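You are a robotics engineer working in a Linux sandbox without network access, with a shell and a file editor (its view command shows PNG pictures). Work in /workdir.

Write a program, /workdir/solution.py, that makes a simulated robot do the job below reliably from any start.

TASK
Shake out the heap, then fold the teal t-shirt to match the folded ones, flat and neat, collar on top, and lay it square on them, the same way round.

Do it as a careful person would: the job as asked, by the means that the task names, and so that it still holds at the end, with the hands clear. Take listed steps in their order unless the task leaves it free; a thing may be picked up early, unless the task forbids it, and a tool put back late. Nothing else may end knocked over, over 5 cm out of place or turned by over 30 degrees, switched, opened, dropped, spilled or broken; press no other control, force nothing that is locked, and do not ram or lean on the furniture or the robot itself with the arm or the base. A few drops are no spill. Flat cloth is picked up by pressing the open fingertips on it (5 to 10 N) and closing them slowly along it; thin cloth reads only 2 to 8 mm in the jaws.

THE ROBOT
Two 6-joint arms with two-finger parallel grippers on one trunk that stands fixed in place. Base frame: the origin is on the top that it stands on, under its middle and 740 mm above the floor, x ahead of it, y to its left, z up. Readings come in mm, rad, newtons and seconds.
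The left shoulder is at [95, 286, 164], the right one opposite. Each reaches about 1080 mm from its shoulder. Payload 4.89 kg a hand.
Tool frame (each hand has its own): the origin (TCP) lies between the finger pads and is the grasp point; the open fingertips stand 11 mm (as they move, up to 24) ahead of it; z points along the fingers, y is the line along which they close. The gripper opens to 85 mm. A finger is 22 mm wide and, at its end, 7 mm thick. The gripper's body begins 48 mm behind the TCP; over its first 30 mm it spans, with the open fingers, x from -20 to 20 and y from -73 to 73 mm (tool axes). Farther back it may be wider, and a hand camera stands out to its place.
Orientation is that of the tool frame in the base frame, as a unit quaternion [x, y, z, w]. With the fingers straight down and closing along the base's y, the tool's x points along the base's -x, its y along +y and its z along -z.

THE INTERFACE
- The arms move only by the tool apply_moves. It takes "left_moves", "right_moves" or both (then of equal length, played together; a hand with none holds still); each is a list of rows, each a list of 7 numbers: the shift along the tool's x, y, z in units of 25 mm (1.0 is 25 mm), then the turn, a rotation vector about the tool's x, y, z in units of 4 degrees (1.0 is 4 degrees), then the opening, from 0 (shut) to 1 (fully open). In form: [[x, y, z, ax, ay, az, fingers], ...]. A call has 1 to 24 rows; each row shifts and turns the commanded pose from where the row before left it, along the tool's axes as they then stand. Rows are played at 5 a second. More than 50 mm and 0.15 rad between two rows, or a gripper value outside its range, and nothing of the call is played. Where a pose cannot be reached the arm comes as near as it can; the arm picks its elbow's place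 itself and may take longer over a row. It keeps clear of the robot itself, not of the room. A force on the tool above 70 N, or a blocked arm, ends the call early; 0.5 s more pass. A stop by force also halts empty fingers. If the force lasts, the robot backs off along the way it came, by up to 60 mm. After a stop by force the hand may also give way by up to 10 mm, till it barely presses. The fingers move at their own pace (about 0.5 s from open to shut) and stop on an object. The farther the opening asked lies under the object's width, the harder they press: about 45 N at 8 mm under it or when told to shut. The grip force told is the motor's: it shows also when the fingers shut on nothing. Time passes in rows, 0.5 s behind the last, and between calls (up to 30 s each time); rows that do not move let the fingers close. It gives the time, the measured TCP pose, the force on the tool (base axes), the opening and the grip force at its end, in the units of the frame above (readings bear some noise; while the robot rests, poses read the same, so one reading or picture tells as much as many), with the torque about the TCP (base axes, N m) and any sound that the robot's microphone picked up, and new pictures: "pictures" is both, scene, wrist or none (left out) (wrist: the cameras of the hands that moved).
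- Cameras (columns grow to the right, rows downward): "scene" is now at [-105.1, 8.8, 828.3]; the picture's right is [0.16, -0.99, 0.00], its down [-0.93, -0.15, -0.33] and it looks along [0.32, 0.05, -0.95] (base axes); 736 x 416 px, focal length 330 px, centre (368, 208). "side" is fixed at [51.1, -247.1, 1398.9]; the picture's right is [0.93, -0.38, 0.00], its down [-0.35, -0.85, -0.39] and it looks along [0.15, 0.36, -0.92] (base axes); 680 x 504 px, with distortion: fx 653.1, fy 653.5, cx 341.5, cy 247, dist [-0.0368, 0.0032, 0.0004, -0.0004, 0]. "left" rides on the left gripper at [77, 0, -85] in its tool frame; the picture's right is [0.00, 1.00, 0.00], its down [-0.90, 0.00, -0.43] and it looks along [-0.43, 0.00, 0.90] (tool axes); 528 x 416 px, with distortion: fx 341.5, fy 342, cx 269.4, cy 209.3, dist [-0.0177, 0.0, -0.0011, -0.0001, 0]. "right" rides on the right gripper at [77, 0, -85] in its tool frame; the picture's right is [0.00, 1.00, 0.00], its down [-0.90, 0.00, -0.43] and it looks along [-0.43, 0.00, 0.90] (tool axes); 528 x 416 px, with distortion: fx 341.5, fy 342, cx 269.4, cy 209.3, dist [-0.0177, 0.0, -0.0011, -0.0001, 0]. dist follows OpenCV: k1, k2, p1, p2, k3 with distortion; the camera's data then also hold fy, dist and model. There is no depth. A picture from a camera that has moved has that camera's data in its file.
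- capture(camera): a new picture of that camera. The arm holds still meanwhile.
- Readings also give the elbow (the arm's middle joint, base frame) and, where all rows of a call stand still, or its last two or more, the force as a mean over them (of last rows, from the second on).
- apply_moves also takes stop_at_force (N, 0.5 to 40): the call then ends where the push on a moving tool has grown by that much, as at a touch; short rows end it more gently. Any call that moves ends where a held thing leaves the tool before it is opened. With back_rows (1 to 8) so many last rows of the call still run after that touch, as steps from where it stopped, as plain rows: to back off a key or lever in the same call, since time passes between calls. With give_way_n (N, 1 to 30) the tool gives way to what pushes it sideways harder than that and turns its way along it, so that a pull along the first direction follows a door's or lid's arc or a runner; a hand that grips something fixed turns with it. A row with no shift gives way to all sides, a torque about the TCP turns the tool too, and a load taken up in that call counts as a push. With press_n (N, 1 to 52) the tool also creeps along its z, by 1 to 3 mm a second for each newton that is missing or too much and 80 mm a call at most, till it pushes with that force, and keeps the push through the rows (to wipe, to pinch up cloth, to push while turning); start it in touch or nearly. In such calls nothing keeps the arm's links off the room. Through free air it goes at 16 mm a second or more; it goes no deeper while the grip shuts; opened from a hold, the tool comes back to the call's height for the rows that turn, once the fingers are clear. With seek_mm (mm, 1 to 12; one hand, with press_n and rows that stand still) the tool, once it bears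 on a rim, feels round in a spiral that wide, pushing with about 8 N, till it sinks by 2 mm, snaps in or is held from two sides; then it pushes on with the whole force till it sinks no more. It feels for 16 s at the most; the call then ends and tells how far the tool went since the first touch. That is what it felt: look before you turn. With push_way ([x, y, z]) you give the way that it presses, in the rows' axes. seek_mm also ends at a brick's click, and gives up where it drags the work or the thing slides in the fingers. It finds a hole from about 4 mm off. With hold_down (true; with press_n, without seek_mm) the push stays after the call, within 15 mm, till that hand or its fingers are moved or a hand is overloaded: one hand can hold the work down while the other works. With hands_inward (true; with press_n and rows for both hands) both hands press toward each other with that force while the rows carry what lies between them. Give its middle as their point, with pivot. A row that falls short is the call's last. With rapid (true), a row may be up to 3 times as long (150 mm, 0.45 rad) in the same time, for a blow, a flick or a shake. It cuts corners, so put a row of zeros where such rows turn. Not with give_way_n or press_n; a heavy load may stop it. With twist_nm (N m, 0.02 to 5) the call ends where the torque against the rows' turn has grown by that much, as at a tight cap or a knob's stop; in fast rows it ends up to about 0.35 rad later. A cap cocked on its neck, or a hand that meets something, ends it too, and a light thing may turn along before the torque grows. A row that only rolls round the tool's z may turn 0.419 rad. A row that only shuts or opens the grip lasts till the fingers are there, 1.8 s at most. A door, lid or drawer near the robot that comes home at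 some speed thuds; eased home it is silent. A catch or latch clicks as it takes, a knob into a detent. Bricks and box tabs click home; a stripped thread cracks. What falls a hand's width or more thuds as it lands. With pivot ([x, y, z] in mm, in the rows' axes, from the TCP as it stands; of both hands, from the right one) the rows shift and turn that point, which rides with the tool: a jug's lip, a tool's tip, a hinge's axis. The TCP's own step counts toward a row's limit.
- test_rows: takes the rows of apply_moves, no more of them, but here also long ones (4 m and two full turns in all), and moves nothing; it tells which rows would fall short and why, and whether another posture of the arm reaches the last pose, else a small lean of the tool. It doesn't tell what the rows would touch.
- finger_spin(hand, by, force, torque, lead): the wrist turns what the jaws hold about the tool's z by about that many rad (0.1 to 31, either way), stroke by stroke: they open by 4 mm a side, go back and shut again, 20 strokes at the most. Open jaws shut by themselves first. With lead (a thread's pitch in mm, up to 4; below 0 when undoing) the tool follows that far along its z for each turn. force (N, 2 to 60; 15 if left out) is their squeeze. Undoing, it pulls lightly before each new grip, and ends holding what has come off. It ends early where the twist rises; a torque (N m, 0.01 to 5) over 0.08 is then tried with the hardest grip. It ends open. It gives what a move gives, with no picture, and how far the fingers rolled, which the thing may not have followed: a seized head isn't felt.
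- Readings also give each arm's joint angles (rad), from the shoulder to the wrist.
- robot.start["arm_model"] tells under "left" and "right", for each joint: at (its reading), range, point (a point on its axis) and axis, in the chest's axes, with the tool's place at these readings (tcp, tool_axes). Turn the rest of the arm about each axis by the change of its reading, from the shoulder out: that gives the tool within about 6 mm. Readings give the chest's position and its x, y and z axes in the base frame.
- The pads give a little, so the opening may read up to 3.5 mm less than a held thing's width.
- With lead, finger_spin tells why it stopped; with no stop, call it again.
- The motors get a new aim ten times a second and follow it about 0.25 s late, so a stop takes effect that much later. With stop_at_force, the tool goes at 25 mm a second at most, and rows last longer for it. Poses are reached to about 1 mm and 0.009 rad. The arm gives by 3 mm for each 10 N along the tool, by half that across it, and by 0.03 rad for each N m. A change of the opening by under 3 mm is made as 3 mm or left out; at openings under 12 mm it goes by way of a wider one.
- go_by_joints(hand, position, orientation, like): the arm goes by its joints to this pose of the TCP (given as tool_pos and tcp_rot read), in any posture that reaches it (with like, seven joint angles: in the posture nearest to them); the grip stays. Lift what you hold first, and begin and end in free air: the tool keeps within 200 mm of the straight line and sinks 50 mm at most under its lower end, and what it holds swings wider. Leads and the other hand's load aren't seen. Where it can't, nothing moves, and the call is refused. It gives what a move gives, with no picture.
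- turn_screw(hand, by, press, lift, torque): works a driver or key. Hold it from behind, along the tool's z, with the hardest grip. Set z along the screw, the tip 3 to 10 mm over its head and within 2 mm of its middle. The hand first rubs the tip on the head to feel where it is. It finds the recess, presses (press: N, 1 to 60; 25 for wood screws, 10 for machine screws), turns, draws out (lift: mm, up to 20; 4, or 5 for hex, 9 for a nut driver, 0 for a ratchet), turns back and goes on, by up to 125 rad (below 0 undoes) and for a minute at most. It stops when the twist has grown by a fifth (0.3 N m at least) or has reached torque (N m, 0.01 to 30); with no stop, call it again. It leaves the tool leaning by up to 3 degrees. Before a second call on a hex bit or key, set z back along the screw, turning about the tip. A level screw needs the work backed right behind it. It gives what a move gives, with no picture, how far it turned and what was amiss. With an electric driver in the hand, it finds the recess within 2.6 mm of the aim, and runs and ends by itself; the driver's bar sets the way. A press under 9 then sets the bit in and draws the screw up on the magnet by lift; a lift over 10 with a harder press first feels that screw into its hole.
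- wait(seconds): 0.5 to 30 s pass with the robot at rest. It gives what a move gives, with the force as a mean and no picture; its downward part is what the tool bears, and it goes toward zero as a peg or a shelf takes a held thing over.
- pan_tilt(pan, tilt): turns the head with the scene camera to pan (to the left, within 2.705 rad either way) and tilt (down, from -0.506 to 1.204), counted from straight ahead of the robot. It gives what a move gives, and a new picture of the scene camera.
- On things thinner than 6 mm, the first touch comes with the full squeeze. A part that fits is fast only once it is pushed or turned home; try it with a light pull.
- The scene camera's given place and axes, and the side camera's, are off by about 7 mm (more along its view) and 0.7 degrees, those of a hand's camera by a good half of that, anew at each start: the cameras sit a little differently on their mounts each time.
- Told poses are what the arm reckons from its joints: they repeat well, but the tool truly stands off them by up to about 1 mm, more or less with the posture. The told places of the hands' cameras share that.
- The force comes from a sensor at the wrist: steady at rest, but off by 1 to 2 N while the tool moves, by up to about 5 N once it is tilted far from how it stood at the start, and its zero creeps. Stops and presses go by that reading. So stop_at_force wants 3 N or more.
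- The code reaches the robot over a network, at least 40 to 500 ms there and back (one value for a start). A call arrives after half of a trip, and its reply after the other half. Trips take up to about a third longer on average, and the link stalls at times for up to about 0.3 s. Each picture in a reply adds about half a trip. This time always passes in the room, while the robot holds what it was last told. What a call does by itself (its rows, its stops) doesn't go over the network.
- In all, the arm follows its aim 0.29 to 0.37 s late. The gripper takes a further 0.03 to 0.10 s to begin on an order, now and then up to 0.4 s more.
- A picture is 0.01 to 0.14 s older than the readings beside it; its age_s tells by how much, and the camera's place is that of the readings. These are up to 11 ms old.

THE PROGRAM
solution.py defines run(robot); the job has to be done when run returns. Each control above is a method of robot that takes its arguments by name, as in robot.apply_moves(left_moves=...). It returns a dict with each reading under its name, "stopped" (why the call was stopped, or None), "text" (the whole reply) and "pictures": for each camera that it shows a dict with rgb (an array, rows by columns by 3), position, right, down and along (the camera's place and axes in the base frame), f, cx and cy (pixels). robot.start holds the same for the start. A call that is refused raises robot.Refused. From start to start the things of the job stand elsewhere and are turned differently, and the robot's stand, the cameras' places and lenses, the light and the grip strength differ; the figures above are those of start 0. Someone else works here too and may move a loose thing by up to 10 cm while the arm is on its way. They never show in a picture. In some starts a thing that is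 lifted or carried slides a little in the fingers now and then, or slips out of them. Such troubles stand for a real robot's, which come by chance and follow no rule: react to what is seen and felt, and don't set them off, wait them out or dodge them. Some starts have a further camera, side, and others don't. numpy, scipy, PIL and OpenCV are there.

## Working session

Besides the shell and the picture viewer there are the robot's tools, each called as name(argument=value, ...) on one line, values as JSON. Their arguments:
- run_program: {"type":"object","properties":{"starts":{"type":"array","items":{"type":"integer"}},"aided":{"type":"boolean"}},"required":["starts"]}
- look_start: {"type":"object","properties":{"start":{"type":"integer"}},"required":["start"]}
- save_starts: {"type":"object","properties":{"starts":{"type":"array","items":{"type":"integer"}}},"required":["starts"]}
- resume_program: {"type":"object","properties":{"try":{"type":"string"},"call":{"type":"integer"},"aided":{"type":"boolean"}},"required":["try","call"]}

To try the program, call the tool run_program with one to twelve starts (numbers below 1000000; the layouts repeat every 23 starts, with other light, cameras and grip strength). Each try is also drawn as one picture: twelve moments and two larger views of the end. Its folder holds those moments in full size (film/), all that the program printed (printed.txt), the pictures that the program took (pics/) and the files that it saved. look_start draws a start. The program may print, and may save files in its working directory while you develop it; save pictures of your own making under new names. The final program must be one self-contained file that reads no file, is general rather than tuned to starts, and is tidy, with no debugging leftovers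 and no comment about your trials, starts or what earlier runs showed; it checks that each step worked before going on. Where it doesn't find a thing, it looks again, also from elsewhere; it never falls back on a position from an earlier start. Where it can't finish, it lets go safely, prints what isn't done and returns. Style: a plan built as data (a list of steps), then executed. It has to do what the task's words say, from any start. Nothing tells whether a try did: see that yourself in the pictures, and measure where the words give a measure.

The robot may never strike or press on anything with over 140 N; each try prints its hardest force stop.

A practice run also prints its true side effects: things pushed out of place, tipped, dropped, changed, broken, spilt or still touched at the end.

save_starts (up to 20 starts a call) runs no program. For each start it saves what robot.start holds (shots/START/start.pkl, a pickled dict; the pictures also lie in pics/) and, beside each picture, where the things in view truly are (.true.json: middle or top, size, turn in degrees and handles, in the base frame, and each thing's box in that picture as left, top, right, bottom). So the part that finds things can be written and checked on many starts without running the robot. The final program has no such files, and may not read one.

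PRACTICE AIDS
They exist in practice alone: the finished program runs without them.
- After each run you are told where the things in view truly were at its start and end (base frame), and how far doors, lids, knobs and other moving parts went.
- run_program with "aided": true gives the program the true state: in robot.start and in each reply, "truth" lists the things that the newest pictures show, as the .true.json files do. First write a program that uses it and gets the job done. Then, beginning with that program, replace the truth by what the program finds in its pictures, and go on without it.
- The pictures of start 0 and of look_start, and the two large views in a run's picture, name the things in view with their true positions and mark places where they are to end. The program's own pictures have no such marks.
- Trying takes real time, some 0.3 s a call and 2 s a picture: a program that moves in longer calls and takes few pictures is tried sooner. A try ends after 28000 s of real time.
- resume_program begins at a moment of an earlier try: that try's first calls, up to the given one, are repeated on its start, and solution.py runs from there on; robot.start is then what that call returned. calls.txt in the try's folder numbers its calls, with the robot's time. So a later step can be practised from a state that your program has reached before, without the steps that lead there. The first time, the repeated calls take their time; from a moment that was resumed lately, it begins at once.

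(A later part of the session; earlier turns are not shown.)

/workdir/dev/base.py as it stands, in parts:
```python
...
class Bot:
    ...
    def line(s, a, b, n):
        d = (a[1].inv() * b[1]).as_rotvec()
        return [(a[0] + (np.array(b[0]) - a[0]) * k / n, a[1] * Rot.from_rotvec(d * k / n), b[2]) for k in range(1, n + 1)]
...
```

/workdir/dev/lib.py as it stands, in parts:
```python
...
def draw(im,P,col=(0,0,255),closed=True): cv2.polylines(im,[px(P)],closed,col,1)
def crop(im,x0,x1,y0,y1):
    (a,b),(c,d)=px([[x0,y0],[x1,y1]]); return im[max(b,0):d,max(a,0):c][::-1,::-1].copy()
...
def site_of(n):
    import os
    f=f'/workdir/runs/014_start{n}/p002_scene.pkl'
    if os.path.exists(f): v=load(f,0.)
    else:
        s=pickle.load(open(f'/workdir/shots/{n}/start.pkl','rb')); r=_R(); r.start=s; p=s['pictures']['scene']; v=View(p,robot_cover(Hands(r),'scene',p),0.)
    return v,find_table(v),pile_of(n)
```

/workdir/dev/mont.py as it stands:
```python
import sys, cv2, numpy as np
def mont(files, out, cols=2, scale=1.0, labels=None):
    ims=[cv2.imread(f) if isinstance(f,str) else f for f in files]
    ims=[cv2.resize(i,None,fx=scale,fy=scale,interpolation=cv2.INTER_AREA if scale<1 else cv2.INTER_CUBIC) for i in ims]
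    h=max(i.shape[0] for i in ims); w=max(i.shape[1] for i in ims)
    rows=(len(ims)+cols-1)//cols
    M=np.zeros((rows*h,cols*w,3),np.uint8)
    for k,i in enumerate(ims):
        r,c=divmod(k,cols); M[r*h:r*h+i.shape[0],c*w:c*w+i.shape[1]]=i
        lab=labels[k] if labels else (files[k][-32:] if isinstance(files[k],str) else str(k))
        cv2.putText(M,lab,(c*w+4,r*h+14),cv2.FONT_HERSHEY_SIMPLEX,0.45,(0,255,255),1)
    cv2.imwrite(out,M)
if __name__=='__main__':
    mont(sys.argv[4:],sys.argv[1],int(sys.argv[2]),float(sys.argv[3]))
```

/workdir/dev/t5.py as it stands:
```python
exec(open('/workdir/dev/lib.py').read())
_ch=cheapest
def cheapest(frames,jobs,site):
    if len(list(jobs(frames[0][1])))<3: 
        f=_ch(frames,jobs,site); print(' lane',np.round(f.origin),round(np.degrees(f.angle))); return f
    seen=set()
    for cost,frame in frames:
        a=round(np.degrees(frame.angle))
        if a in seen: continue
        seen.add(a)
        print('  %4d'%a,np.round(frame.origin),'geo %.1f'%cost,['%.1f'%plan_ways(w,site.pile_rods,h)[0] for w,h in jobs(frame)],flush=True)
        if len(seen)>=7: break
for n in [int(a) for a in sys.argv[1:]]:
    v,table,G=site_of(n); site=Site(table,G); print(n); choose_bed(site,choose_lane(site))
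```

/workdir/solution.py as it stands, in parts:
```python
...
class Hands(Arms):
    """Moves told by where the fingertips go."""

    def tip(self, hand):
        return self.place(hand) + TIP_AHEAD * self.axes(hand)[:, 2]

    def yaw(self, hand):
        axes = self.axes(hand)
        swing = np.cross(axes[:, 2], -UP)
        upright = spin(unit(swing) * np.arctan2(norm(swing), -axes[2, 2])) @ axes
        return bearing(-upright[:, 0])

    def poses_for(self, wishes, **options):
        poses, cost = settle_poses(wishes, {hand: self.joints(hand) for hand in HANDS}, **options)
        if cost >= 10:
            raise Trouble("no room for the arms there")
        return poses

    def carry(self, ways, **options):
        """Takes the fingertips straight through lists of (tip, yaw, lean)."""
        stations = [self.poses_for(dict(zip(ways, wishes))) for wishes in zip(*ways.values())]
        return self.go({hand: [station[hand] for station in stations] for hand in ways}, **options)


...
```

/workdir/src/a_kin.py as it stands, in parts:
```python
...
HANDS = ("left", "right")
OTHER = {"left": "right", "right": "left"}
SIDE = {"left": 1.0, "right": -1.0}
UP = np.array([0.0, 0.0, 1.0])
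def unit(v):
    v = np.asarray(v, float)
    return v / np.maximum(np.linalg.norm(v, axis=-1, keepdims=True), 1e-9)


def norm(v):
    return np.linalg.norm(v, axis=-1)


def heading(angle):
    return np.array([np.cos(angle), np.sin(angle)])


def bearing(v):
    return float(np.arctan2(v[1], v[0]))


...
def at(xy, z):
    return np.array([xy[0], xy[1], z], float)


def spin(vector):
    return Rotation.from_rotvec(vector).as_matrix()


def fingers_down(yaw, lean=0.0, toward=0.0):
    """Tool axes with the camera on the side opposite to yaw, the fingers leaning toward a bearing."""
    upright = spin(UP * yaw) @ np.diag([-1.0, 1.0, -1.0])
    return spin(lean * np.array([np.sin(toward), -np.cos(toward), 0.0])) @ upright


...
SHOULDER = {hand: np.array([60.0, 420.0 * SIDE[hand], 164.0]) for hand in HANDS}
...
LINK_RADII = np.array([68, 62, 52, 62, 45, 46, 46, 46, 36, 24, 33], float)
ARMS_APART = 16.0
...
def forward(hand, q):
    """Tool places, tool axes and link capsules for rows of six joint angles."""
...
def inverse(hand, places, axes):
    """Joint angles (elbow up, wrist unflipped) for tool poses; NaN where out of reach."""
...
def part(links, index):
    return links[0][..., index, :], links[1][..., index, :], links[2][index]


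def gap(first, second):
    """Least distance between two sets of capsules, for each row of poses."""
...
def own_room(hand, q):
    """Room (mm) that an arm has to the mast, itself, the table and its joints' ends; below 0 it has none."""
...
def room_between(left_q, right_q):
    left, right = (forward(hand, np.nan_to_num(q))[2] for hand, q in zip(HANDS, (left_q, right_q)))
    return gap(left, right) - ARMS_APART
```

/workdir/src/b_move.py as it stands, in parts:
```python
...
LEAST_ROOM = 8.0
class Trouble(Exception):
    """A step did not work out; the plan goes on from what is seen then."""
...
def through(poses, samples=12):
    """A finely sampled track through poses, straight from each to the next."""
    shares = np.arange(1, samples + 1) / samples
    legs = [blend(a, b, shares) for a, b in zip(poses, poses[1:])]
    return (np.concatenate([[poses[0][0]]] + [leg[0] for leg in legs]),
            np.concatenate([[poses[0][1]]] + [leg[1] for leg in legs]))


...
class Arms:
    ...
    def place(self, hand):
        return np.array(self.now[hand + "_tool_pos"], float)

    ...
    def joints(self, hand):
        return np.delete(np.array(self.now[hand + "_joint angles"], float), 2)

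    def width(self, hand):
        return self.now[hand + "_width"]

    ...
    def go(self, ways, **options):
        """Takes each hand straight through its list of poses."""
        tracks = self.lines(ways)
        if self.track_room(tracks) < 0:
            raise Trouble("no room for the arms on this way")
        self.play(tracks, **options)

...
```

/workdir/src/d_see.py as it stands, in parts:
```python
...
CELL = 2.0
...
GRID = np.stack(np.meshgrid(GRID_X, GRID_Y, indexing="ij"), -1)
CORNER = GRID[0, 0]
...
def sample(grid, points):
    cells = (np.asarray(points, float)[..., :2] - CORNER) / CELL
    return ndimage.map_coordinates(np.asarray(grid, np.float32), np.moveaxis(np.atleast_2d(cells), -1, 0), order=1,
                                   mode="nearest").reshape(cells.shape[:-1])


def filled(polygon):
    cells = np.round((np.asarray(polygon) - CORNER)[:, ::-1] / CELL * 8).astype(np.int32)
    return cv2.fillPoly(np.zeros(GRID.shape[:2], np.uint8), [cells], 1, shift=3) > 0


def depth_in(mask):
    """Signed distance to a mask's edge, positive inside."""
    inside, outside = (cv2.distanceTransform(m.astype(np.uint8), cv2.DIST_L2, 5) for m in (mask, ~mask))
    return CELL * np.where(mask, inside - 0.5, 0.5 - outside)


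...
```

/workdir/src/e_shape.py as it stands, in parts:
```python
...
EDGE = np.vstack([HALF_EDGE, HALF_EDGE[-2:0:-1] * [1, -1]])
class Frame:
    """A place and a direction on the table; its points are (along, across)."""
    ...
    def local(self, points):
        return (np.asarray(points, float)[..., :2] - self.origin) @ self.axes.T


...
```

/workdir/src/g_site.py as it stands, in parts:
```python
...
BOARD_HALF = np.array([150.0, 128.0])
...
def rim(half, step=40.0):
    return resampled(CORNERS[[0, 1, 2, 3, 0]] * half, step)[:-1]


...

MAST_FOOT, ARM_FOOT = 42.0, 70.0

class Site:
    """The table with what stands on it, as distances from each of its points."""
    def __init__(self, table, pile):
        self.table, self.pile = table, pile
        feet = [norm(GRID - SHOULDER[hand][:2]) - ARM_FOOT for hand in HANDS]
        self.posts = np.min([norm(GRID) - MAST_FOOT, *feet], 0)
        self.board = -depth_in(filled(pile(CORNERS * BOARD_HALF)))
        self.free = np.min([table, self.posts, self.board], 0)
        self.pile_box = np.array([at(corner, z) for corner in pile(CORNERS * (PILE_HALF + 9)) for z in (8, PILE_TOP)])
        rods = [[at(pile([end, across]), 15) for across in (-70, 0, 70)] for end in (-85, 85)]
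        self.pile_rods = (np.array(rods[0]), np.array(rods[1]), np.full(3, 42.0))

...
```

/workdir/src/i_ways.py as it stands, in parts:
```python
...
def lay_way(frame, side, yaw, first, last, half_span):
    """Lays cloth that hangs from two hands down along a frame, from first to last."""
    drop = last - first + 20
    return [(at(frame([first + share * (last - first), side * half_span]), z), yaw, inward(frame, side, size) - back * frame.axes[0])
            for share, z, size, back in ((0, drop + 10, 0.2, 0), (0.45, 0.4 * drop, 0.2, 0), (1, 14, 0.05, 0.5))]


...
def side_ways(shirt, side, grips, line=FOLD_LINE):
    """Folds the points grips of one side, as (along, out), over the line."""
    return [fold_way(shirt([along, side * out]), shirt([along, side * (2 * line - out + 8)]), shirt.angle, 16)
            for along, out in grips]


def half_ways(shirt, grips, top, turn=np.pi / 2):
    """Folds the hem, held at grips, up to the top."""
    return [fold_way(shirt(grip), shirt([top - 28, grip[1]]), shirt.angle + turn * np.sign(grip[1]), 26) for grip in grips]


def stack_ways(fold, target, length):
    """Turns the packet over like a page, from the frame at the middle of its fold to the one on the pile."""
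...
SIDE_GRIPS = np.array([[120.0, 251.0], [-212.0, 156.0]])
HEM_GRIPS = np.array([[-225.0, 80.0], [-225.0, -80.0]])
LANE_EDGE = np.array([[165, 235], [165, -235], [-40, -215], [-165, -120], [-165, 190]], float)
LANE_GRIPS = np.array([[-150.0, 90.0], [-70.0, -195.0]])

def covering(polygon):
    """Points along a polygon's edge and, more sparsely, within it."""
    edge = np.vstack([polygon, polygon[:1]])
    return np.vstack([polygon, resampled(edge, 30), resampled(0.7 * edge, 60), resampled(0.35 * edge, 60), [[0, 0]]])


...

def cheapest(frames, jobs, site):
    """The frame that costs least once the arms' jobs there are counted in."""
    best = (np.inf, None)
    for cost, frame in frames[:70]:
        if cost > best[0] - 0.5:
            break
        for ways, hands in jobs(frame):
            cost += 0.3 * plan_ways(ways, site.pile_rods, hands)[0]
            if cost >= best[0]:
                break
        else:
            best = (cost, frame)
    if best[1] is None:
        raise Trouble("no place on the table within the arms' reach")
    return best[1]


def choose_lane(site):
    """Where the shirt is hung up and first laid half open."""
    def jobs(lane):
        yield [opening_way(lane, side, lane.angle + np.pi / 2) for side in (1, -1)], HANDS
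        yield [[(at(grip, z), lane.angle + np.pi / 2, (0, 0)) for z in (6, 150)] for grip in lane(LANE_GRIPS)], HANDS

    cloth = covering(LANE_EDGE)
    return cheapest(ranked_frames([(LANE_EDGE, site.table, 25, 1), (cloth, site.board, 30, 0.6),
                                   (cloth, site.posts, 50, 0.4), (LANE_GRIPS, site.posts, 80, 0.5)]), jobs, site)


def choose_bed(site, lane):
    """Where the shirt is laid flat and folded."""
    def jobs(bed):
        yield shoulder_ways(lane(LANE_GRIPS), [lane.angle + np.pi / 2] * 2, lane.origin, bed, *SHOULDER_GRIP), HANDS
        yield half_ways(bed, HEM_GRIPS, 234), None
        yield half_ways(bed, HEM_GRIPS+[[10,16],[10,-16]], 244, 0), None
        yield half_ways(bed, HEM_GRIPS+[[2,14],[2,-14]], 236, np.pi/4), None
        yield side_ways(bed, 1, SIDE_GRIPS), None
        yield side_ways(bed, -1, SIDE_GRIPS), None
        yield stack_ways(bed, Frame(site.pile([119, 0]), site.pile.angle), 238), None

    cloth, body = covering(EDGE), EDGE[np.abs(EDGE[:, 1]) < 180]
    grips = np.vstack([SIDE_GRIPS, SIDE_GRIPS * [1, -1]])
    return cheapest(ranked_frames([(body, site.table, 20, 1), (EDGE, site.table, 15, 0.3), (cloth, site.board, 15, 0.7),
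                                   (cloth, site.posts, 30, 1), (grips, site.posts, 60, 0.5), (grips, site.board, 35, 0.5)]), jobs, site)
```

```bash
cd /workdir && python3 - <<'EOF'
s=open('src/i_ways.py').read()
a=s.index('def covering(polygon)'); b=s.index('def cheapest(')
s=s[:a]+'''def looked_up(grid, points):
    cells = np.clip(((points - CORNER) / CELL).astype(int), 0, np.array(grid.shape) - 1)
    return grid[cells[..., 0], cells[..., 1]]


def ranked_frames(site, shape, grips, post_room):
    """Frames at which a shape and the grips on it have room on the table, best first."""
    origins = GRID[::4, ::4][site.free[::4, ::4] > 90]
    origins = origins[(origins[:, 0] > 0) & (origins[:, 0] < 600) & (np.abs(origins[:, 1]) < 350)][:, None]
    outside, board = -depth_in(filled(shape)), site.pile(rim(BOARD_HALF, 20))
    found = []
    for angle in np.radians(np.arange(-120, 121, 5)):
        turned = Frame((0, 0), angle)
        lacks = [(20 - looked_up(site.table, origins + turned(shape))) * np.where(np.abs(shape[:, 1]) > 200, 0.6, 1),
                 (15 - looked_up(outside, turned.local(board - origins))) * 0.8,
                 post_room + POST_RADII - looked_up(outside, turned.local(POSTS - origins)),
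                 (65 - looked_up(site.posts, origins + turned(grips))) * 0.7,
                 (35 - looked_up(site.board, origins + turned(grips))) * 0.7]
        cost = sum((np.maximum(0, lack.max(1)) / 20) ** 2 for lack in lacks)
        cost += 0.3 * angle ** 2 + (norm(origins[:, 0] - [330, 0]) / 250) ** 2
        for _ in range(3):
            best = np.argmin(cost)
            found.append((cost[best], Frame(origins[best, 0], angle)))
            cost = np.where(norm(origins - origins[best])[:, 0] < 20, np.inf, cost)
    return sorted(found, key=lambda entry: entry[0])


'''+s[b:]
a=s.index('    cloth = covering(LANE_EDGE)'); b=s.index('def choose_bed')
s=s[:a]+'    return cheapest(ranked_frames(site, LANE_EDGE, LANE_GRIPS, 35), jobs, site)\n\n\n'+s[b:]
a=s.index('    cloth, body = covering(EDGE)')
s=s[:a]+'    return cheapest(ranked_frames(site, EDGE, np.vstack([SIDE_GRIPS, SIDE_GRIPS * [1, -1]]), 28), jobs, site)\n'
open('src/i_ways.py','w').write(s)
s=open('src/g_site.py').read()
s=s.replace('MAST_FOOT, ARM_FOOT = 42.0, 70.0','POSTS, POST_RADII = np.array([[0, 0], SHOULDER["left"][:2], SHOULDER["right"][:2]]), np.array([42.0, 70.0, 70.0])')
s=s.replace('''        feet = [norm(GRID - SHOULDER[hand][:2]) - ARM_FOOT for hand in HANDS]
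        self.posts = np.min([norm(GRID) - MAST_FOOT, *feet], 0)
''','''        self.posts = (norm(GRID[:, :, None] - POSTS) - POST_RADII).min(-1)
''')
open('src/g_site.py','w').write(s)
EOF
sed -i 's/if len(seen)>=7/if len(seen)>=5/' dev/t5.py
export OMP_NUM_THREADS=1; (python3 dev/t5.py 2 3 7 9 19 10 > /tmp/o1 2>&1 &  python3 dev/t5.py 1 5 15 17 > /tmp/o2 2>&1; wait); cat /tmp/o1 /tmp/o2 | tr -d "',"
```

```text
2
 lane [204.  88.] 25
   -55 [228.  56.] geo 3.3 [inf 3.8 inf 3.3 1.9 1.9 2.9]
   -60 [220.  48.] geo 3.3 [inf 3.7 inf 2.7 2.1 1.7 inf]
   -65 [212.  40.] geo 3.4 [inf 3.6 inf 3.2 1.9 1.5 4.1]
   -50 [228.  48.] geo 3.6 [inf 6.4 inf 3.3 1.6 2.0 2.7]
   -70 [204.  40.] geo 4.0 [inf inf inf 3.8 1.9 1.6 inf]
3
 lane [244. -40.] -30
   -60 [220.  32.] geo 3.4 [inf 3.4 inf 2.8 1.8 1.4 2.7]
   -55 [228.  32.] geo 3.8 [inf 3.7 inf 2.9 1.6 1.4 2.4]
   -65 [212.  24.] geo 4.0 [inf 3.7 inf 3.2 1.9 1.4 9.3]
    60 [220. -24.] geo 4.8 [inf 7.5 inf 3.4 1.4 1.2 2.5]
   -50 [244.  40.] geo 4.9 [inf 3.9 inf 3.2 1.6 2.2 2.4]
7
 lane [204.  48.] 15
   115 [156. 144.] geo 7.9 [inf inf inf inf 1.4 0.8 inf]
    55 [188. -96.] geo 8.0 [inf inf 4.6 inf 2.8 3.2 2.7]
   120 [156. 136.] geo 8.3 [inf inf inf inf 1.6 1.0 inf]
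   -70 [212.  -8.] geo 8.7 [inf inf inf inf 1.4 0.5 1.5]
   110 [164. 152.] geo 8.8 [inf inf inf inf 1.4 0.7 inf]
9
 lane [276.  -8.] -40
   -55 [236.  48.] geo 3.2 [inf 3.6 inf 2.8 1.6 1.8 0.4]
   -60 [228.  48.] geo 3.3 [inf 3.7 inf 2.6 1.7 1.6 0.9]
   -65 [220.  40.] geo 3.3 [inf 3.2 inf 2.9 1.6 1.5 1.5]
   -50 [228.  48.] geo 3.3 [inf 6.4 inf 3.3 2.0 2.0 0.4]
   -70 [212.  24.] geo 3.4 [inf inf inf 3.4 1.6 1.2 1.7]
19
 lane [292. -32.] 50
    55 [212. -56.] geo 7.1 [inf inf inf 3.9 2.0 1.8 1.1]
    60 [204. -48.] geo 7.2 [inf inf inf 4.3 1.9 1.9 1.7]
   -70 [204.  32.] geo 7.7 [inf inf inf 4.2 1.6 1.5 2.0]
   -65 [212.  16.] geo 7.9 [inf 3.8 inf inf 1.1 1.3 1.0]
   120 [172. 120.] geo 8.1 [inf inf inf inf 1.2 0.1 3.1]
10
 lane [204. -48.] -20
    55 [188. -88.] geo 9.0 [inf inf inf 4.5 2.4 2.8 2.0]
    50 [196. -88.] geo 11.2 [inf inf inf 3.7 2.3 2.7 1.6]
    60 [188. -80.] geo 12.2 [inf inf 4.9 4.2 2.5 2.6 2.3]
    45 [196. -96.] geo 14.5 [inf inf 4.0 inf 2.3 3.6 1.4]
    65 [180. -64.] geo 14.9 [inf inf inf inf 2.3 2.0 inf]
1
 lane [ 316. -112.] 0
   -25 [ 252. -168.] geo 0.8 [0.9 inf 3.2 1.2 4.3 inf 0.7]
   -20 [ 252. -176.] geo 0.9 [inf inf 3.1 inf 4.6 2.7 0.7]
   -30 [ 244. -168.] geo 1.0 [inf inf 2.4 0.7 4.0 inf 0.7]
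   -35 [ 244. -168.] geo 1.2 [inf 1.5 2.3 0.7 4.1 inf 0.7]
   -15 [ 260. -168.] geo 1.5 [inf inf 3.2 inf 4.8 2.1 0.6]
5
 lane [ 332. -144.] -5
   -10 [ 284. -136.] geo 0.4 [inf inf 2.8 1.8 3.7 inf inf]
    -5 [ 292. -112.] geo 0.4 [inf inf inf 2.1 inf inf inf]
   -15 [ 284. -144.] geo 0.5 [1.0 inf 2.6 0.9 2.7 2.2 inf]
   -20 [ 284. -160.] geo 0.6 [1.0 inf 2.4 0.7 2.6 1.7 inf]
   -25 [ 284. -176.] geo 0.6 [inf inf 2.1 0.7 1.9 1.9 inf]
15
 lane [300. -32.] 55
    55 [204. -72.] geo 6.1 [inf inf inf 3.8 2.3 2.2 1.5]
    60 [204. -56.] geo 6.1 [inf 4.3 inf 3.9 1.9 1.9 1.7]
    50 [212. -64.] geo 8.1 [inf inf inf 4.0 1.9 2.1 0.8]
    65 [204. -56.] geo 8.2 [inf 4.7 inf 4.0 2.1 1.8 1.9]
    70 [204. -32.] geo 10.3 [inf inf inf 5.1 1.5 1.6 2.1]
17
 lane [  76. -176.] -70
    55 [188. -96.] geo 7.5 [inf inf 4.4 4.4 2.8 3.2 1.9]
    60 [188. -80.] geo 9.4 [inf inf 5.4 4.6 2.5 2.6 2.3]
    50 [196. -88.] geo 9.4 [inf inf inf 4.3 2.3 2.7 1.6]
    65 [188. -56.] geo 11.8 [inf inf inf inf 2.1 1.8 inf]
    45 [196. -96.] geo 12.3 [inf inf 4.2 inf 2.3 3.6 1.4]
```

```bash
cd /workdir && cat > src/c_hold.py <<'EOF'


# ---------------------------------------------------------------- ways of the fingertips
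# A way is a list of stations (fingertips' place, yaw, lean). A lean is a level vector that points
# where the fingers point; its length is their angle from the plumb line.

TIP_AHEAD = 22.0
ASIDE = {hand: (at((230, 770 * SIDE[hand]), 330), fingers_down(0.9 * SIDE[hand])) for hand in HANDS}
LEANS = [[0.0, 0.0]] + [size * heading(k * np.pi / 4) for size in (0.18, 0.36, 0.58, 0.8) for k in range(8)]
FREEDOM = np.array([[*lean, twist] for twist in (0.0, 0.55, -0.55) for lean in LEANS])
PINCH_LEANS = np.array([0.0, 0.15, -0.15, 0.3, -0.3, 0.45, -0.45, 0.6, -0.6, 0.72, -0.72])
KEPT = 18


def leaning(yaws, leans):
    """Tool axes for yaws and leans."""
    return spin(np.c_[leans[:, 1], -leans[:, 0], 0 * yaws]) @ spin(np.outer(yaws, UP)) @ fingers_down(0.0)


def shortfall(room):
    return np.maximum(0, 28 - room) / 25 + 100 * (room < LEAST_ROOM)


def choices(hand, station, offsets, keep_off, rival):
    """The best poses near a station, as places, axes, links, offsets from it and costs; rival is the other hand's place."""
    tip, yaw, lean = station
    axes = leaning(yaw + offsets[:, 2], lean + offsets[:, :2])
    places = tip - TIP_AHEAD * axes[:, :, 2]
    q = inverse(hand, places, axes)
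    links, room = forward(hand, np.nan_to_num(q))[2], own_room(hand, q)
    if keep_off is not None:
        room = np.minimum(room, gap(part(links, slice(3, 10)), keep_off) + 15)
    cost = (1.0 if tip[2] < 90 else 0.4) * norm(offsets) + shortfall(room) + 100 * (norm(lean + offsets[:, :2]) > 1.02)
    crowding = np.maximum(0, 260 - norm(links[1][:, 5:8, :2] - rival[:2]).min(1)) / 120
    best = np.argsort(cost + crowding)[:KEPT]
    return places[best], axes[best], (links[0][best], links[1][best], links[2]), offsets[best], cost[best]


def way_choices(hand, way, pinch, keep_off, rivals):
    """The choices at each station of a way, or None where one has none; a pinch may lean only along the fingers' width."""
    found = []
    for station, rival in zip(way, rivals):
        upright = np.outer(PINCH_LEANS, [*heading(station[1]), 0])
        found.append(choices(hand, station, upright if pinch and not found else FREEDOM, keep_off, rival))
        if found[-1][4].min() >= 100:
            return None
    return found


def best_poses(found, idle):
    """The cheapest run through the choices of one or both hands, as its cost and each hand's poses."""
    still = {hand: [(None, None, forward(hand, idle[hand])[2], np.zeros((1, 3)), np.zeros(1))] for hand in HANDS}
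    stations = list(zip(*(found.get(hand) or still[hand] * len(next(iter(found.values()))) for hand in HANDS)))
    total, sources = 0.0, []
    for k, (left, right) in enumerate(stations):
        apart = gap(part((left[2][0][:, None], left[2][1][:, None], LINK_RADII), slice(2, 11)), part(right[2], slice(2, 11)))
        if k:
            left_step, right_step = (0.5 * norm(now[3][:, None] - before[3]) for now, before in zip(stations[k], stations[k - 1]))
            sums = (total + left_step[:, None, :, None] + right_step[None, :, None, :]).reshape(*apart.shape, -1)
            sources.append((sums.argmin(-1), total.shape))
            total = sums.min(-1)
        total = total + left[4][:, None] + right[4] + shortfall(apart - ARMS_APART)
    picks = [np.unravel_index(np.argmin(total), total.shape)]
    for source, shape in reversed(sources):
        picks.insert(0, np.unravel_index(source[picks[0]], shape))
    return float(total.min()), {hand: [(options[0][pick[HANDS.index(hand)]], options[1][pick[HANDS.index(hand)]])
                                       for options, pick in zip(found[hand], picks)] for hand in found}


def passable(poses, idle):
    """Whether the arms have room all along the straight legs between their poses."""
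    q = {hand: inverse(hand, *through([(stops[0][0] + 50 * UP, stops[0][1])] + stops, 5)) for hand, stops in poses.items()}
    return (all(own_room(hand, track).min() > 2 and np.abs(np.diff(track, axis=0)).max() < 2 for hand, track in q.items())
            and room_between(*(q.get(hand, idle[hand]) for hand in HANDS)).min() > 2)


def plan_ways(ways, turns=None, hands=None, keep_off=None, pinch=True, idle=None):
    """Shares out one or two ways among the hands; returns the cost and each hand's poses (None where nothing fits).

    turns lists for each way the changes of its yaw that would do as well."""
    idle = idle or {hand: inverse(hand, *ASIDE[hand])[0] for hand in HANDS}
    trials = []
    for order in [hands] if hands else itertools.permutations(HANDS, len(ways)):
        options = []
        for k, (hand, way) in enumerate(zip(order, ways)):
            rivals = [station[0] for station in ways[1 - k]] if len(ways) == 2 else [forward(OTHER[hand], idle[OTHER[hand]])[0][0]] * len(way)
            options.append([])
            for turn, flip in itertools.product(turns[k] if turns else (0.0,), (0.0, np.pi) if pinch else (0.0,)):
                found = way_choices(hand, [(tip, yaw + turn + flip, lean) for tip, yaw, lean in way], pinch, keep_off, rivals)
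                if found:
                    options[-1].append((0.8 * abs(turn), sum(station[4].min() for station in found), found))
            if not options[-1]:
                break
        for pair in itertools.product(*options):
            trials.append((sum(extra + least for extra, least, _ in pair), sum(extra for extra, _, _ in pair),
                           {hand: found for hand, (_, _, found) in zip(order, pair)}))
    best = (100.0, None)
    for least, extra, found in sorted(trials, key=lambda trial: trial[0])[:12]:
        if least < best[0] - 0.2:
            cost, poses = best_poses(found, idle)
            if cost + extra < best[0] and passable(poses, idle):
                best = (cost + extra, poses)
    return best


class Hands(Arms):
    """Moves told by where the fingertips go."""

    def tip(self, hand):
        return self.place(hand) + TIP_AHEAD * self.axes(hand)[:, 2]

    def yaw(self, hand):
        axes = self.axes(hand)
        swing = np.cross(axes[:, 2], -UP)
        upright = spin(unit(swing) * np.arctan2(norm(swing), -axes[2, 2])) @ axes
        return bearing(-upright[:, 0])

    def carry(self, ways, turns=(0.0,), **options):
        """Takes the fingertips of the hands from where they are along their ways."""
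        _, poses = plan_ways(list(ways.values()), [turns] * len(ways), tuple(ways), pinch=False,
                             idle={hand: self.joints(hand) for hand in HANDS})
        if poses is None:
            raise Trouble("no room for the arms there")
        self.go(poses, **options)
EOF
rm src/f_plan.py
cat > dev/t6.py <<'EOF'
exec(open('/workdir/dev/lib.py').read())
import time
INNER=np.stack(np.meshgrid(np.arange(-230,235,20.),np.arange(-260,265,20.)),-1).reshape(-1,2); INNER=INNER[sample(filled(EDGE),INNER)>.5]
def ranked(site):
    origins = GRID[::4, ::4][site.free[::4, ::4] > 60]
    origins = origins[(origins[:, 0] > 0) & (origins[:, 0] < 600) & (np.abs(origins[:, 1]) < 350)][:, None]
    outside, board = -depth_in(filled(EDGE)), site.pile(rim(BOARD_HALF, 20)); found=[]
    low=np.array([[-234,164],[-234,-164],[30,173],[30,-173.]]); grips=np.vstack([SIDE_GRIPS, SIDE_GRIPS * [1, -1],HEM_GRIPS,[[60,215],[60,-215]]])
    for angle in np.radians(np.arange(-120, 121, 5)):
        turned = Frame((0, 0), angle)
        over=(looked_up(site.table, origins + turned(INNER))<8).mean(1)
        lacks = [(20 - looked_up(site.table, origins + turned(low))),
                 (5 - looked_up(outside, turned.local(board - origins))) * 0.8,
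                 22 + POST_RADII - looked_up(outside, turned.local(POSTS - origins)),
                 (55 - looked_up(site.posts, origins + turned(grips))) * 0.7,
                 (30 - looked_up(site.board, origins + turned(grips))) * 0.7]
        cost = sum((np.maximum(0, lack.max(1)) / 20) ** 2 for lack in lacks)+over*12
        cost += 0.3 * angle ** 2 + (norm(origins[:, 0] - [330, 0]) / 250) ** 2
        for _ in range(4):
            best = np.argmin(cost)
            found.append((cost[best], Frame(origins[best, 0], angle),over[best]))
            cost = np.where(norm(origins - origins[best])[:, 0] < 25, np.inf, cost)
    return sorted(found, key=lambda entry: entry[0])
Q=np.pi/4
def jobs(site,bed):
    yield [lay_way(bed,s,bed.angle+np.pi/2,-232,186,152) for s in (1,-1)],[(0,)]*2,HANDS
    for s in (1,-1): 
        g=SIDE_GRIPS.copy()
        if sample(site.table,bed(g[0]*[1,s]))<20: g[0]=[50,205]
        yield side_ways(bed,s,g),[(0,.5,-.5),(0,s*Q,2*s*Q)],None
    yield half_ways(bed,np.array([[-222,90.],[-222,-90]]),234),[(0,Q,2*Q),(0,-Q,-2*Q)],None
    yield stack_ways(bed, Frame(site.pile([119, 0]), site.pile.angle), 238),None,None
for n in [int(a) for a in sys.argv[1:]]:
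    v,table,G=site_of(n); site=Site(table,G); print(n); shown=0; t=time.process_time(); fails=[0]*5; best=(1e9,None)
    for cost,bed,over in ranked(site)[:60]:
        cs=[]
        for k,(w,tu,h) in enumerate(jobs(site,bed)):
            cs.append(plan_ways(w,tu,h,site.pile_rods,pinch=True if k else True)[0])
            if cs[-1]>=100 and k<3: fails[k]+=1; break
        else:
            print('  %4d'%round(np.degrees(bed.angle)),np.round(bed.origin),'geo %.1f over %.2f top %.0f'%(cost,over,sample(table,bed([[234,52],[234,-52]])).min()),np.round(cs,1),flush=True); shown+=1
            best=min(best,(cost+.2*sum(min(c,12) for c in cs),bed),key=lambda e:e[0])
            if shown>=4: break
    print('  fails',fails,'cpu %.0f'%(time.process_time()-t))
    im=v.rgb[...,::-1].copy()
    if best[1]: draw(im,best[1](EDGE),(0,255,255))
    pickle.dump((crop(im,-200,750,-520,520),str(n)),open(f'/tmp/plan{n}.pkl','wb'))
EOF
sed -i 's/^    return \[fold_way(shirt(grip), shirt(\[top - 28, grip\[1\]\]), shirt.angle + turn \* np.sign(grip\[1\]), 26) for grip in grips\]/    return [fold_way(shirt(grip), shirt([top - 28, grip[1]]), shirt.angle + np.pi \/ 2, 26) for grip in grips]/' src/i_ways.py
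export OMP_NUM_THREADS=1; (python3 dev/t6.py 2 3 7 9 19 10 > /tmp/o1 2>&1 &  python3 dev/t6.py 1 5 15 17 6 0 > /tmp/o2 2>&1; wait); cat /tmp/o1 /tmp/o2 | tr -d "',"
```

```text
2
   -25 [332. -24.] geo 2.7 over 0.21 top -108 [0.  0.9 2.9 2.8 4.2]
   -30 [332. -24.] geo 2.8 over 0.22 top -110 [0.4 0.7 4.6 2.9 4.4]
   -20 [324. -40.] geo 2.8 over 0.22 top -110 [0.  1.3 2.2 2.7 4.4]
   -20 [292. -72.] geo 2.9 over 0.22 top -110 [0.  2.1 4.1 3.3 4.4]
  fails [16 0 0 0 0] cpu 10
3
   -30 [324. -40.] geo 2.7 over 0.21 top -105 [0.4 0.6 4.3 3.2 4.7]
   -20 [276. -96.] geo 2.8 over 0.21 top -105 [0.  3.4 4.  1.6 4.5]
   -25 [324. -48.] geo 2.9 over 0.22 top -108 [0.  1.2 2.8 2.7 4.5]
   -25 [308. -72.] geo 3.0 over 0.23 top -114 [0.  1.7 3.4 3.  4.5]
  fails [15 0 0 0 0] cpu 10
7
   -35 [ 276. -144.] geo 4.5 over 0.32 top -147 [0.2 3.9 3.9 3.7 3.3]
   -40 [ 300. -128.] geo 4.6 over 0.34 top -150 [0.  2.  4.2 3.8 3.3]
   -35 [ 300. -128.] geo 4.7 over 0.33 top -152 [0.  2.2 3.3 3.5 3.3]
   -80 [220. -88.] geo 5.5 over 0.12 top -49 [3.3 1.2 1.7 5.3 3.1]
  fails [30 0 2 0 0] cpu 11
9
   -50 [244.  32.] geo 2.2 over 0.00 top 2 [2.1 1.7 3.  4.3 2.5]
   -55 [260.  40.] geo 2.2 over 0.00 top -5 [1.6 1.4 1.9 3.4 2.3]
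   -55 [244.   8.] geo 2.4 over 0.01 top -16 [1.9 1.4 2.7 3.5 2.3]
   -60 [260.  16.] geo 2.5 over 0.02 top -22 [1.8 1.3 1.4 3.  2.3]
  fails [12 0 0 0 0] cpu 9
19
   -40 [ 292. -128.] geo 4.7 over 0.33 top -146 [0.1 2.3 5.  4.  2.5]
   -25 [ 252. -152.] geo 4.8 over 0.28 top -135 [0.5 5.5 3.5 1.9 2.5]
   -80 [228. -96.] geo 5.4 over 0.15 top -63 [2.9 1.  2.4 4.7 2.4]
   -40 [ 316. -136.] geo 5.4 over 0.40 top -169 [0.  1.3 2.3 3.3 2.5]
  fails [49 0 1 0 0] cpu 11
10
   -25 [ 276. -104.] geo 3.5 over 0.26 top -125 [0.  3.2 5.2 3.1 2.8]
   -20 [ 268. -112.] geo 3.9 over 0.25 top -122 [0.3 4.  3.7 1.7 2.8]
   -30 [ 268. -128.] geo 3.9 over 0.29 top -139 [0.2 3.9 5.2 3.4 3. ]
   -25 [ 260. -128.] geo 4.0 over 0.27 top -131 [0.3 4.1 4.4 1.5 2.8]
  fails [1 0 0 0 0] cpu 8
1
   -20 [ 276. -112.] geo 0.5 over 0.01 top -13 [0.3 3.3 2.8 1.4 1.9]
   -15 [ 284. -104.] geo 0.5 over 0.02 top -22 [0.  3.  3.1 1.9 2.1]
   -25 [ 260. -136.] geo 0.5 over 0.00 top 7 [0.3 4.  3.3 1.3 2.1]
   -20 [ 276. -144.] geo 0.6 over 0.01 top -13 [0.3 3.1 2.5 2.1 1.9]
  fails [1 0 0 0 0] cpu 9
5
    -5 [ 316. -112.] geo 0.3 over 0.00 top -13 [0.1 2.4 2.4 3.3 2.9]
   -15 [ 292. -144.] geo 0.4 over 0.00 top 10 [0.2 2.9 2.5 3.2 2.9]
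   -20 [ 292. -160.] geo 0.5 over 0.00 top 9 [0.3 2.2 1.9 2.2 2.5]
   -25 [ 292. -168.] geo 0.6 over 0.00 top 13 [0.5 1.9 2.  1.5 2.5]
  fails [2 0 10 0 0] cpu 19
15
   -30 [ 268. -136.] geo 3.7 over 0.26 top -127 [0.2 3.8 4.5 1.9 2.5]
   -40 [316. -96.] geo 3.9 over 0.29 top -131 [0.5 1.1 4.4 3.3 2.5]
   -35 [ 284. -128.] geo 4.1 over 0.29 top -133 [0.  2.7 4.6 3.5 2.5]
   -40 [ 300. -120.] geo 4.2 over 0.30 top -137 [0.3 1.7 4.4 3.8 2.5]
  fails [17 0 0 0 0] cpu 9
17
   -40 [ 300. -128.] geo 4.6 over 0.33 top -147 [0.  2.  4.2 3.8 2.5]
   -35 [ 300. -144.] geo 5.2 over 0.36 top -161 [0.  2.  2.7 3.  2.5]
   -40 [ 324. -136.] geo 5.3 over 0.40 top -170 [0.  1.2 2.1 3.9 2.5]
   -30 [ 268. -184.] geo 6.6 over 0.36 top -166 [0.5 3.  3.  1.7 2.8]
  fails [36 0 1 0 0] cpu 11
6
   -15 [364.  56.] geo 0.1 over 0.00 top 6 [  0.    0.8   1.4 100.  100. ]
   -10 [364.  72.] geo 0.1 over 0.00 top 6 [  0.    1.1   1.4 100.  100. ]
    -5 [340.  96.] geo 0.2 over 0.00 top 29 [  0.1   2.2   1.9 100.  100. ]
   -10 [340.  80.] geo 0.2 over 0.00 top 30 [  0.1   2.    2.5   3.2 100. ]
  fails [0 0 0 0 0] cpu 11
0
     5 [292.  24.] geo 1.1 over 0.07 top 12 [0.7 3.5 4.1 1.9 4.7]
    10 [284.  48.] geo 1.1 over 0.04 top 48 [1.1 4.1 3.9 2.3 4.4]
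    25 [260. 120.] geo 1.3 over 0.00 top 164 [0.9 3.9 4.4 2.5 4.3]
    20 [276.  96.] geo 1.3 over 0.01 top 119 [1.1 3.4 3.6 2.6 4.1]
  fails [0 0 0 0 0] cpu 8
```

```bash
cd /workdir && cat > dev/t7.py <<'EOF'
exec(open('/workdir/dev/lib.py').read())
v,table,G=site_of(6); site=Site(table,G); Q=np.pi/4
bed=Frame((364,72),np.radians(-10)); idle={hand: inverse(hand, *ASIDE[hand])[0] for hand in HANDS}
ways=half_ways(bed,np.array([[-222,90.],[-222,-90]]),234)
for k,h in enumerate(HANDS):
    for t in (0,Q,2*Q,3*Q,4*Q,5*Q,6*Q,7*Q):
        f=way_choices(h,[(p,y+t,l) for p,y,l in ways[k]],True,site.pile_rods,[s[0] for s in ways[1-k]])
        print(h,round(np.degrees(t)),f and [round(s[4].min(),1) for s in f], f and f[0][3][np.argmin(f[0][4])].round(2))
print(np.round([s[0] for s in ways[1]]))
EOF
python3 dev/t7.py
```

```text
left 0 [np.float64(0.2), np.float64(0.0), np.float64(0.1), np.float64(0.1), np.float64(0.0), np.float64(0.1)] [0.03 0.15 0.  ]
left 45 [np.float64(0.2), np.float64(0.0), np.float64(0.1), np.float64(0.1), np.float64(0.0), np.float64(0.1)] [-0.09  0.12  0.  ]
left 90 [np.float64(0.5), np.float64(0.1), np.float64(0.3), np.float64(0.2), np.float64(0.6), np.float64(0.2)] [-0.15  0.03  0.  ]
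left 135 [np.float64(0.4), np.float64(0.0), np.float64(0.1), np.float64(0.1), np.float64(0.0), np.float64(0.0)] [ 0.37  0.26 -0.  ]
left 180 [np.float64(0.1), np.float64(0.0), np.float64(0.1), np.float64(0.1), np.float64(0.0), np.float64(0.1)] [ 0.03  0.15 -0.  ]
left 225 [np.float64(0.2), np.float64(0.0), np.float64(0.1), np.float64(0.1), np.float64(0.0), np.float64(0.1)] [-0.09  0.12 -0.  ]
left 270 [np.float64(0.1), np.float64(0.0), np.float64(0.1), np.float64(0.1), np.float64(0.0), np.float64(0.1)] [-0.15  0.03 -0.  ]
left 315 [np.float64(0.4), np.float64(0.0), np.float64(0.1), np.float64(0.1), np.float64(0.0), np.float64(0.1)] [0.37 0.26 0.  ]
right 0 [np.float64(0.4), np.float64(0.1), np.float64(0.1), np.float64(0.1), np.float64(0.0), np.float64(0.1)] [-0.05 -0.3  -0.  ]
right 45 [np.float64(0.3), np.float64(0.1), np.float64(0.1), np.float64(0.1), np.float64(0.0), np.float64(0.1)] [-0.17  0.25  0.  ]
right 90 [np.float64(0.1), np.float64(0.1), np.float64(0.1), np.float64(0.1), np.float64(0.0), np.float64(0.0)] [-0.15  0.03  0.  ]
right 135 [np.float64(0.2), np.float64(0.0), np.float64(0.2), np.float64(0.1), np.float64(0.0), np.float64(0.0)] [-0.12 -0.09  0.  ]
right 180 None None
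right 225 [np.float64(0.3), np.float64(0.1), np.float64(0.1), np.float64(0.1), np.float64(0.0), np.float64(0.1)] [-0.17  0.25 -0.  ]
right 270 [np.float64(0.6), np.float64(0.1), np.float64(0.1), np.float64(0.1), np.float64(0.0), np.float64(0.1)] [-0.59  0.1  -0.  ]
right 315 [np.float64(0.6), np.float64(0.1), np.float64(0.1), np.float64(0.1), np.float64(0.0), np.float64(0.1)] [-0.49 -0.34 -0.  ]
[[130.  22.   6.]
 [201.   9. 114.]
 [340. -15. 160.]
 [467. -38. 118.]
 [551. -52.  26.]
 [576. -57.  91.]]
```

```bash
cd /workdir && cat >> dev/t7.py <<'EOF'
for tl,tr in ((0,0),(4*Q,0),(Q,-Q),(5*Q,3*Q),(2*Q,2*Q)):
    found={h:way_choices(h,[(p,y+t,l) for p,y,l in ways[k]],True,site.pile_rods,[s[0] for s in ways[1-k]]) for k,(h,t) in enumerate(zip(HANDS,(tl,tr)))}
    c,poses=best_poses(found,idle); print(np.degrees([tl,tr]),round(c,1),passable(poses,idle))
    q={hand: inverse(hand, *through([(stops[0][0] + 50 * UP, stops[0][1])] + stops, 5)) for hand, stops in poses.items()}
    print(np.round(room_between(q['left'],q['right'])[::2]),[round(own_room(h,q[h]).min()) for h in HANDS],[np.abs(np.diff(q[h],axis=0)).max().round(1) for h in HANDS])
EOF
python3 dev/t7.py | tail -10
```

```text
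[ 8.  8.  8. 14. 28. 42. 64. 87. 93. 84. 76. 63. 48. 43. 49. 55.] [34, -10] [np.float64(0.1), np.float64(0.1)]
[180.   0.] 2.5 False
[ 30.  30.  30.  48.  78.  96. 103. 106. 107. 106. 105. 103. 101.  98.
 101. 102.] [34, -10] [np.float64(0.1), np.float64(0.1)]
[ 45. -45.] 103.6 False
[20. 20. 20. 25. 34. 43. 59. 76. 83. 78. 72. 61. 50. 46. 51. 57.] [26, -25] [np.float64(0.1), np.float64(0.1)]
[225. 135.] 2.7 False
[11. 11. 11. 15. 22. 28. 49. 73. 78. 64. 50. 41. 33. 31. 36. 41.] [44, -88] [np.float64(0.1), np.float64(6.1)]
[90. 90.] 4.5 True
[ 9.  9.  9. 12. 28. 53. 53. 52. 52. 51. 50. 43. 37. 35. 35. 35.] [18, 48] [np.float64(0.1), np.float64(0.1)]
```

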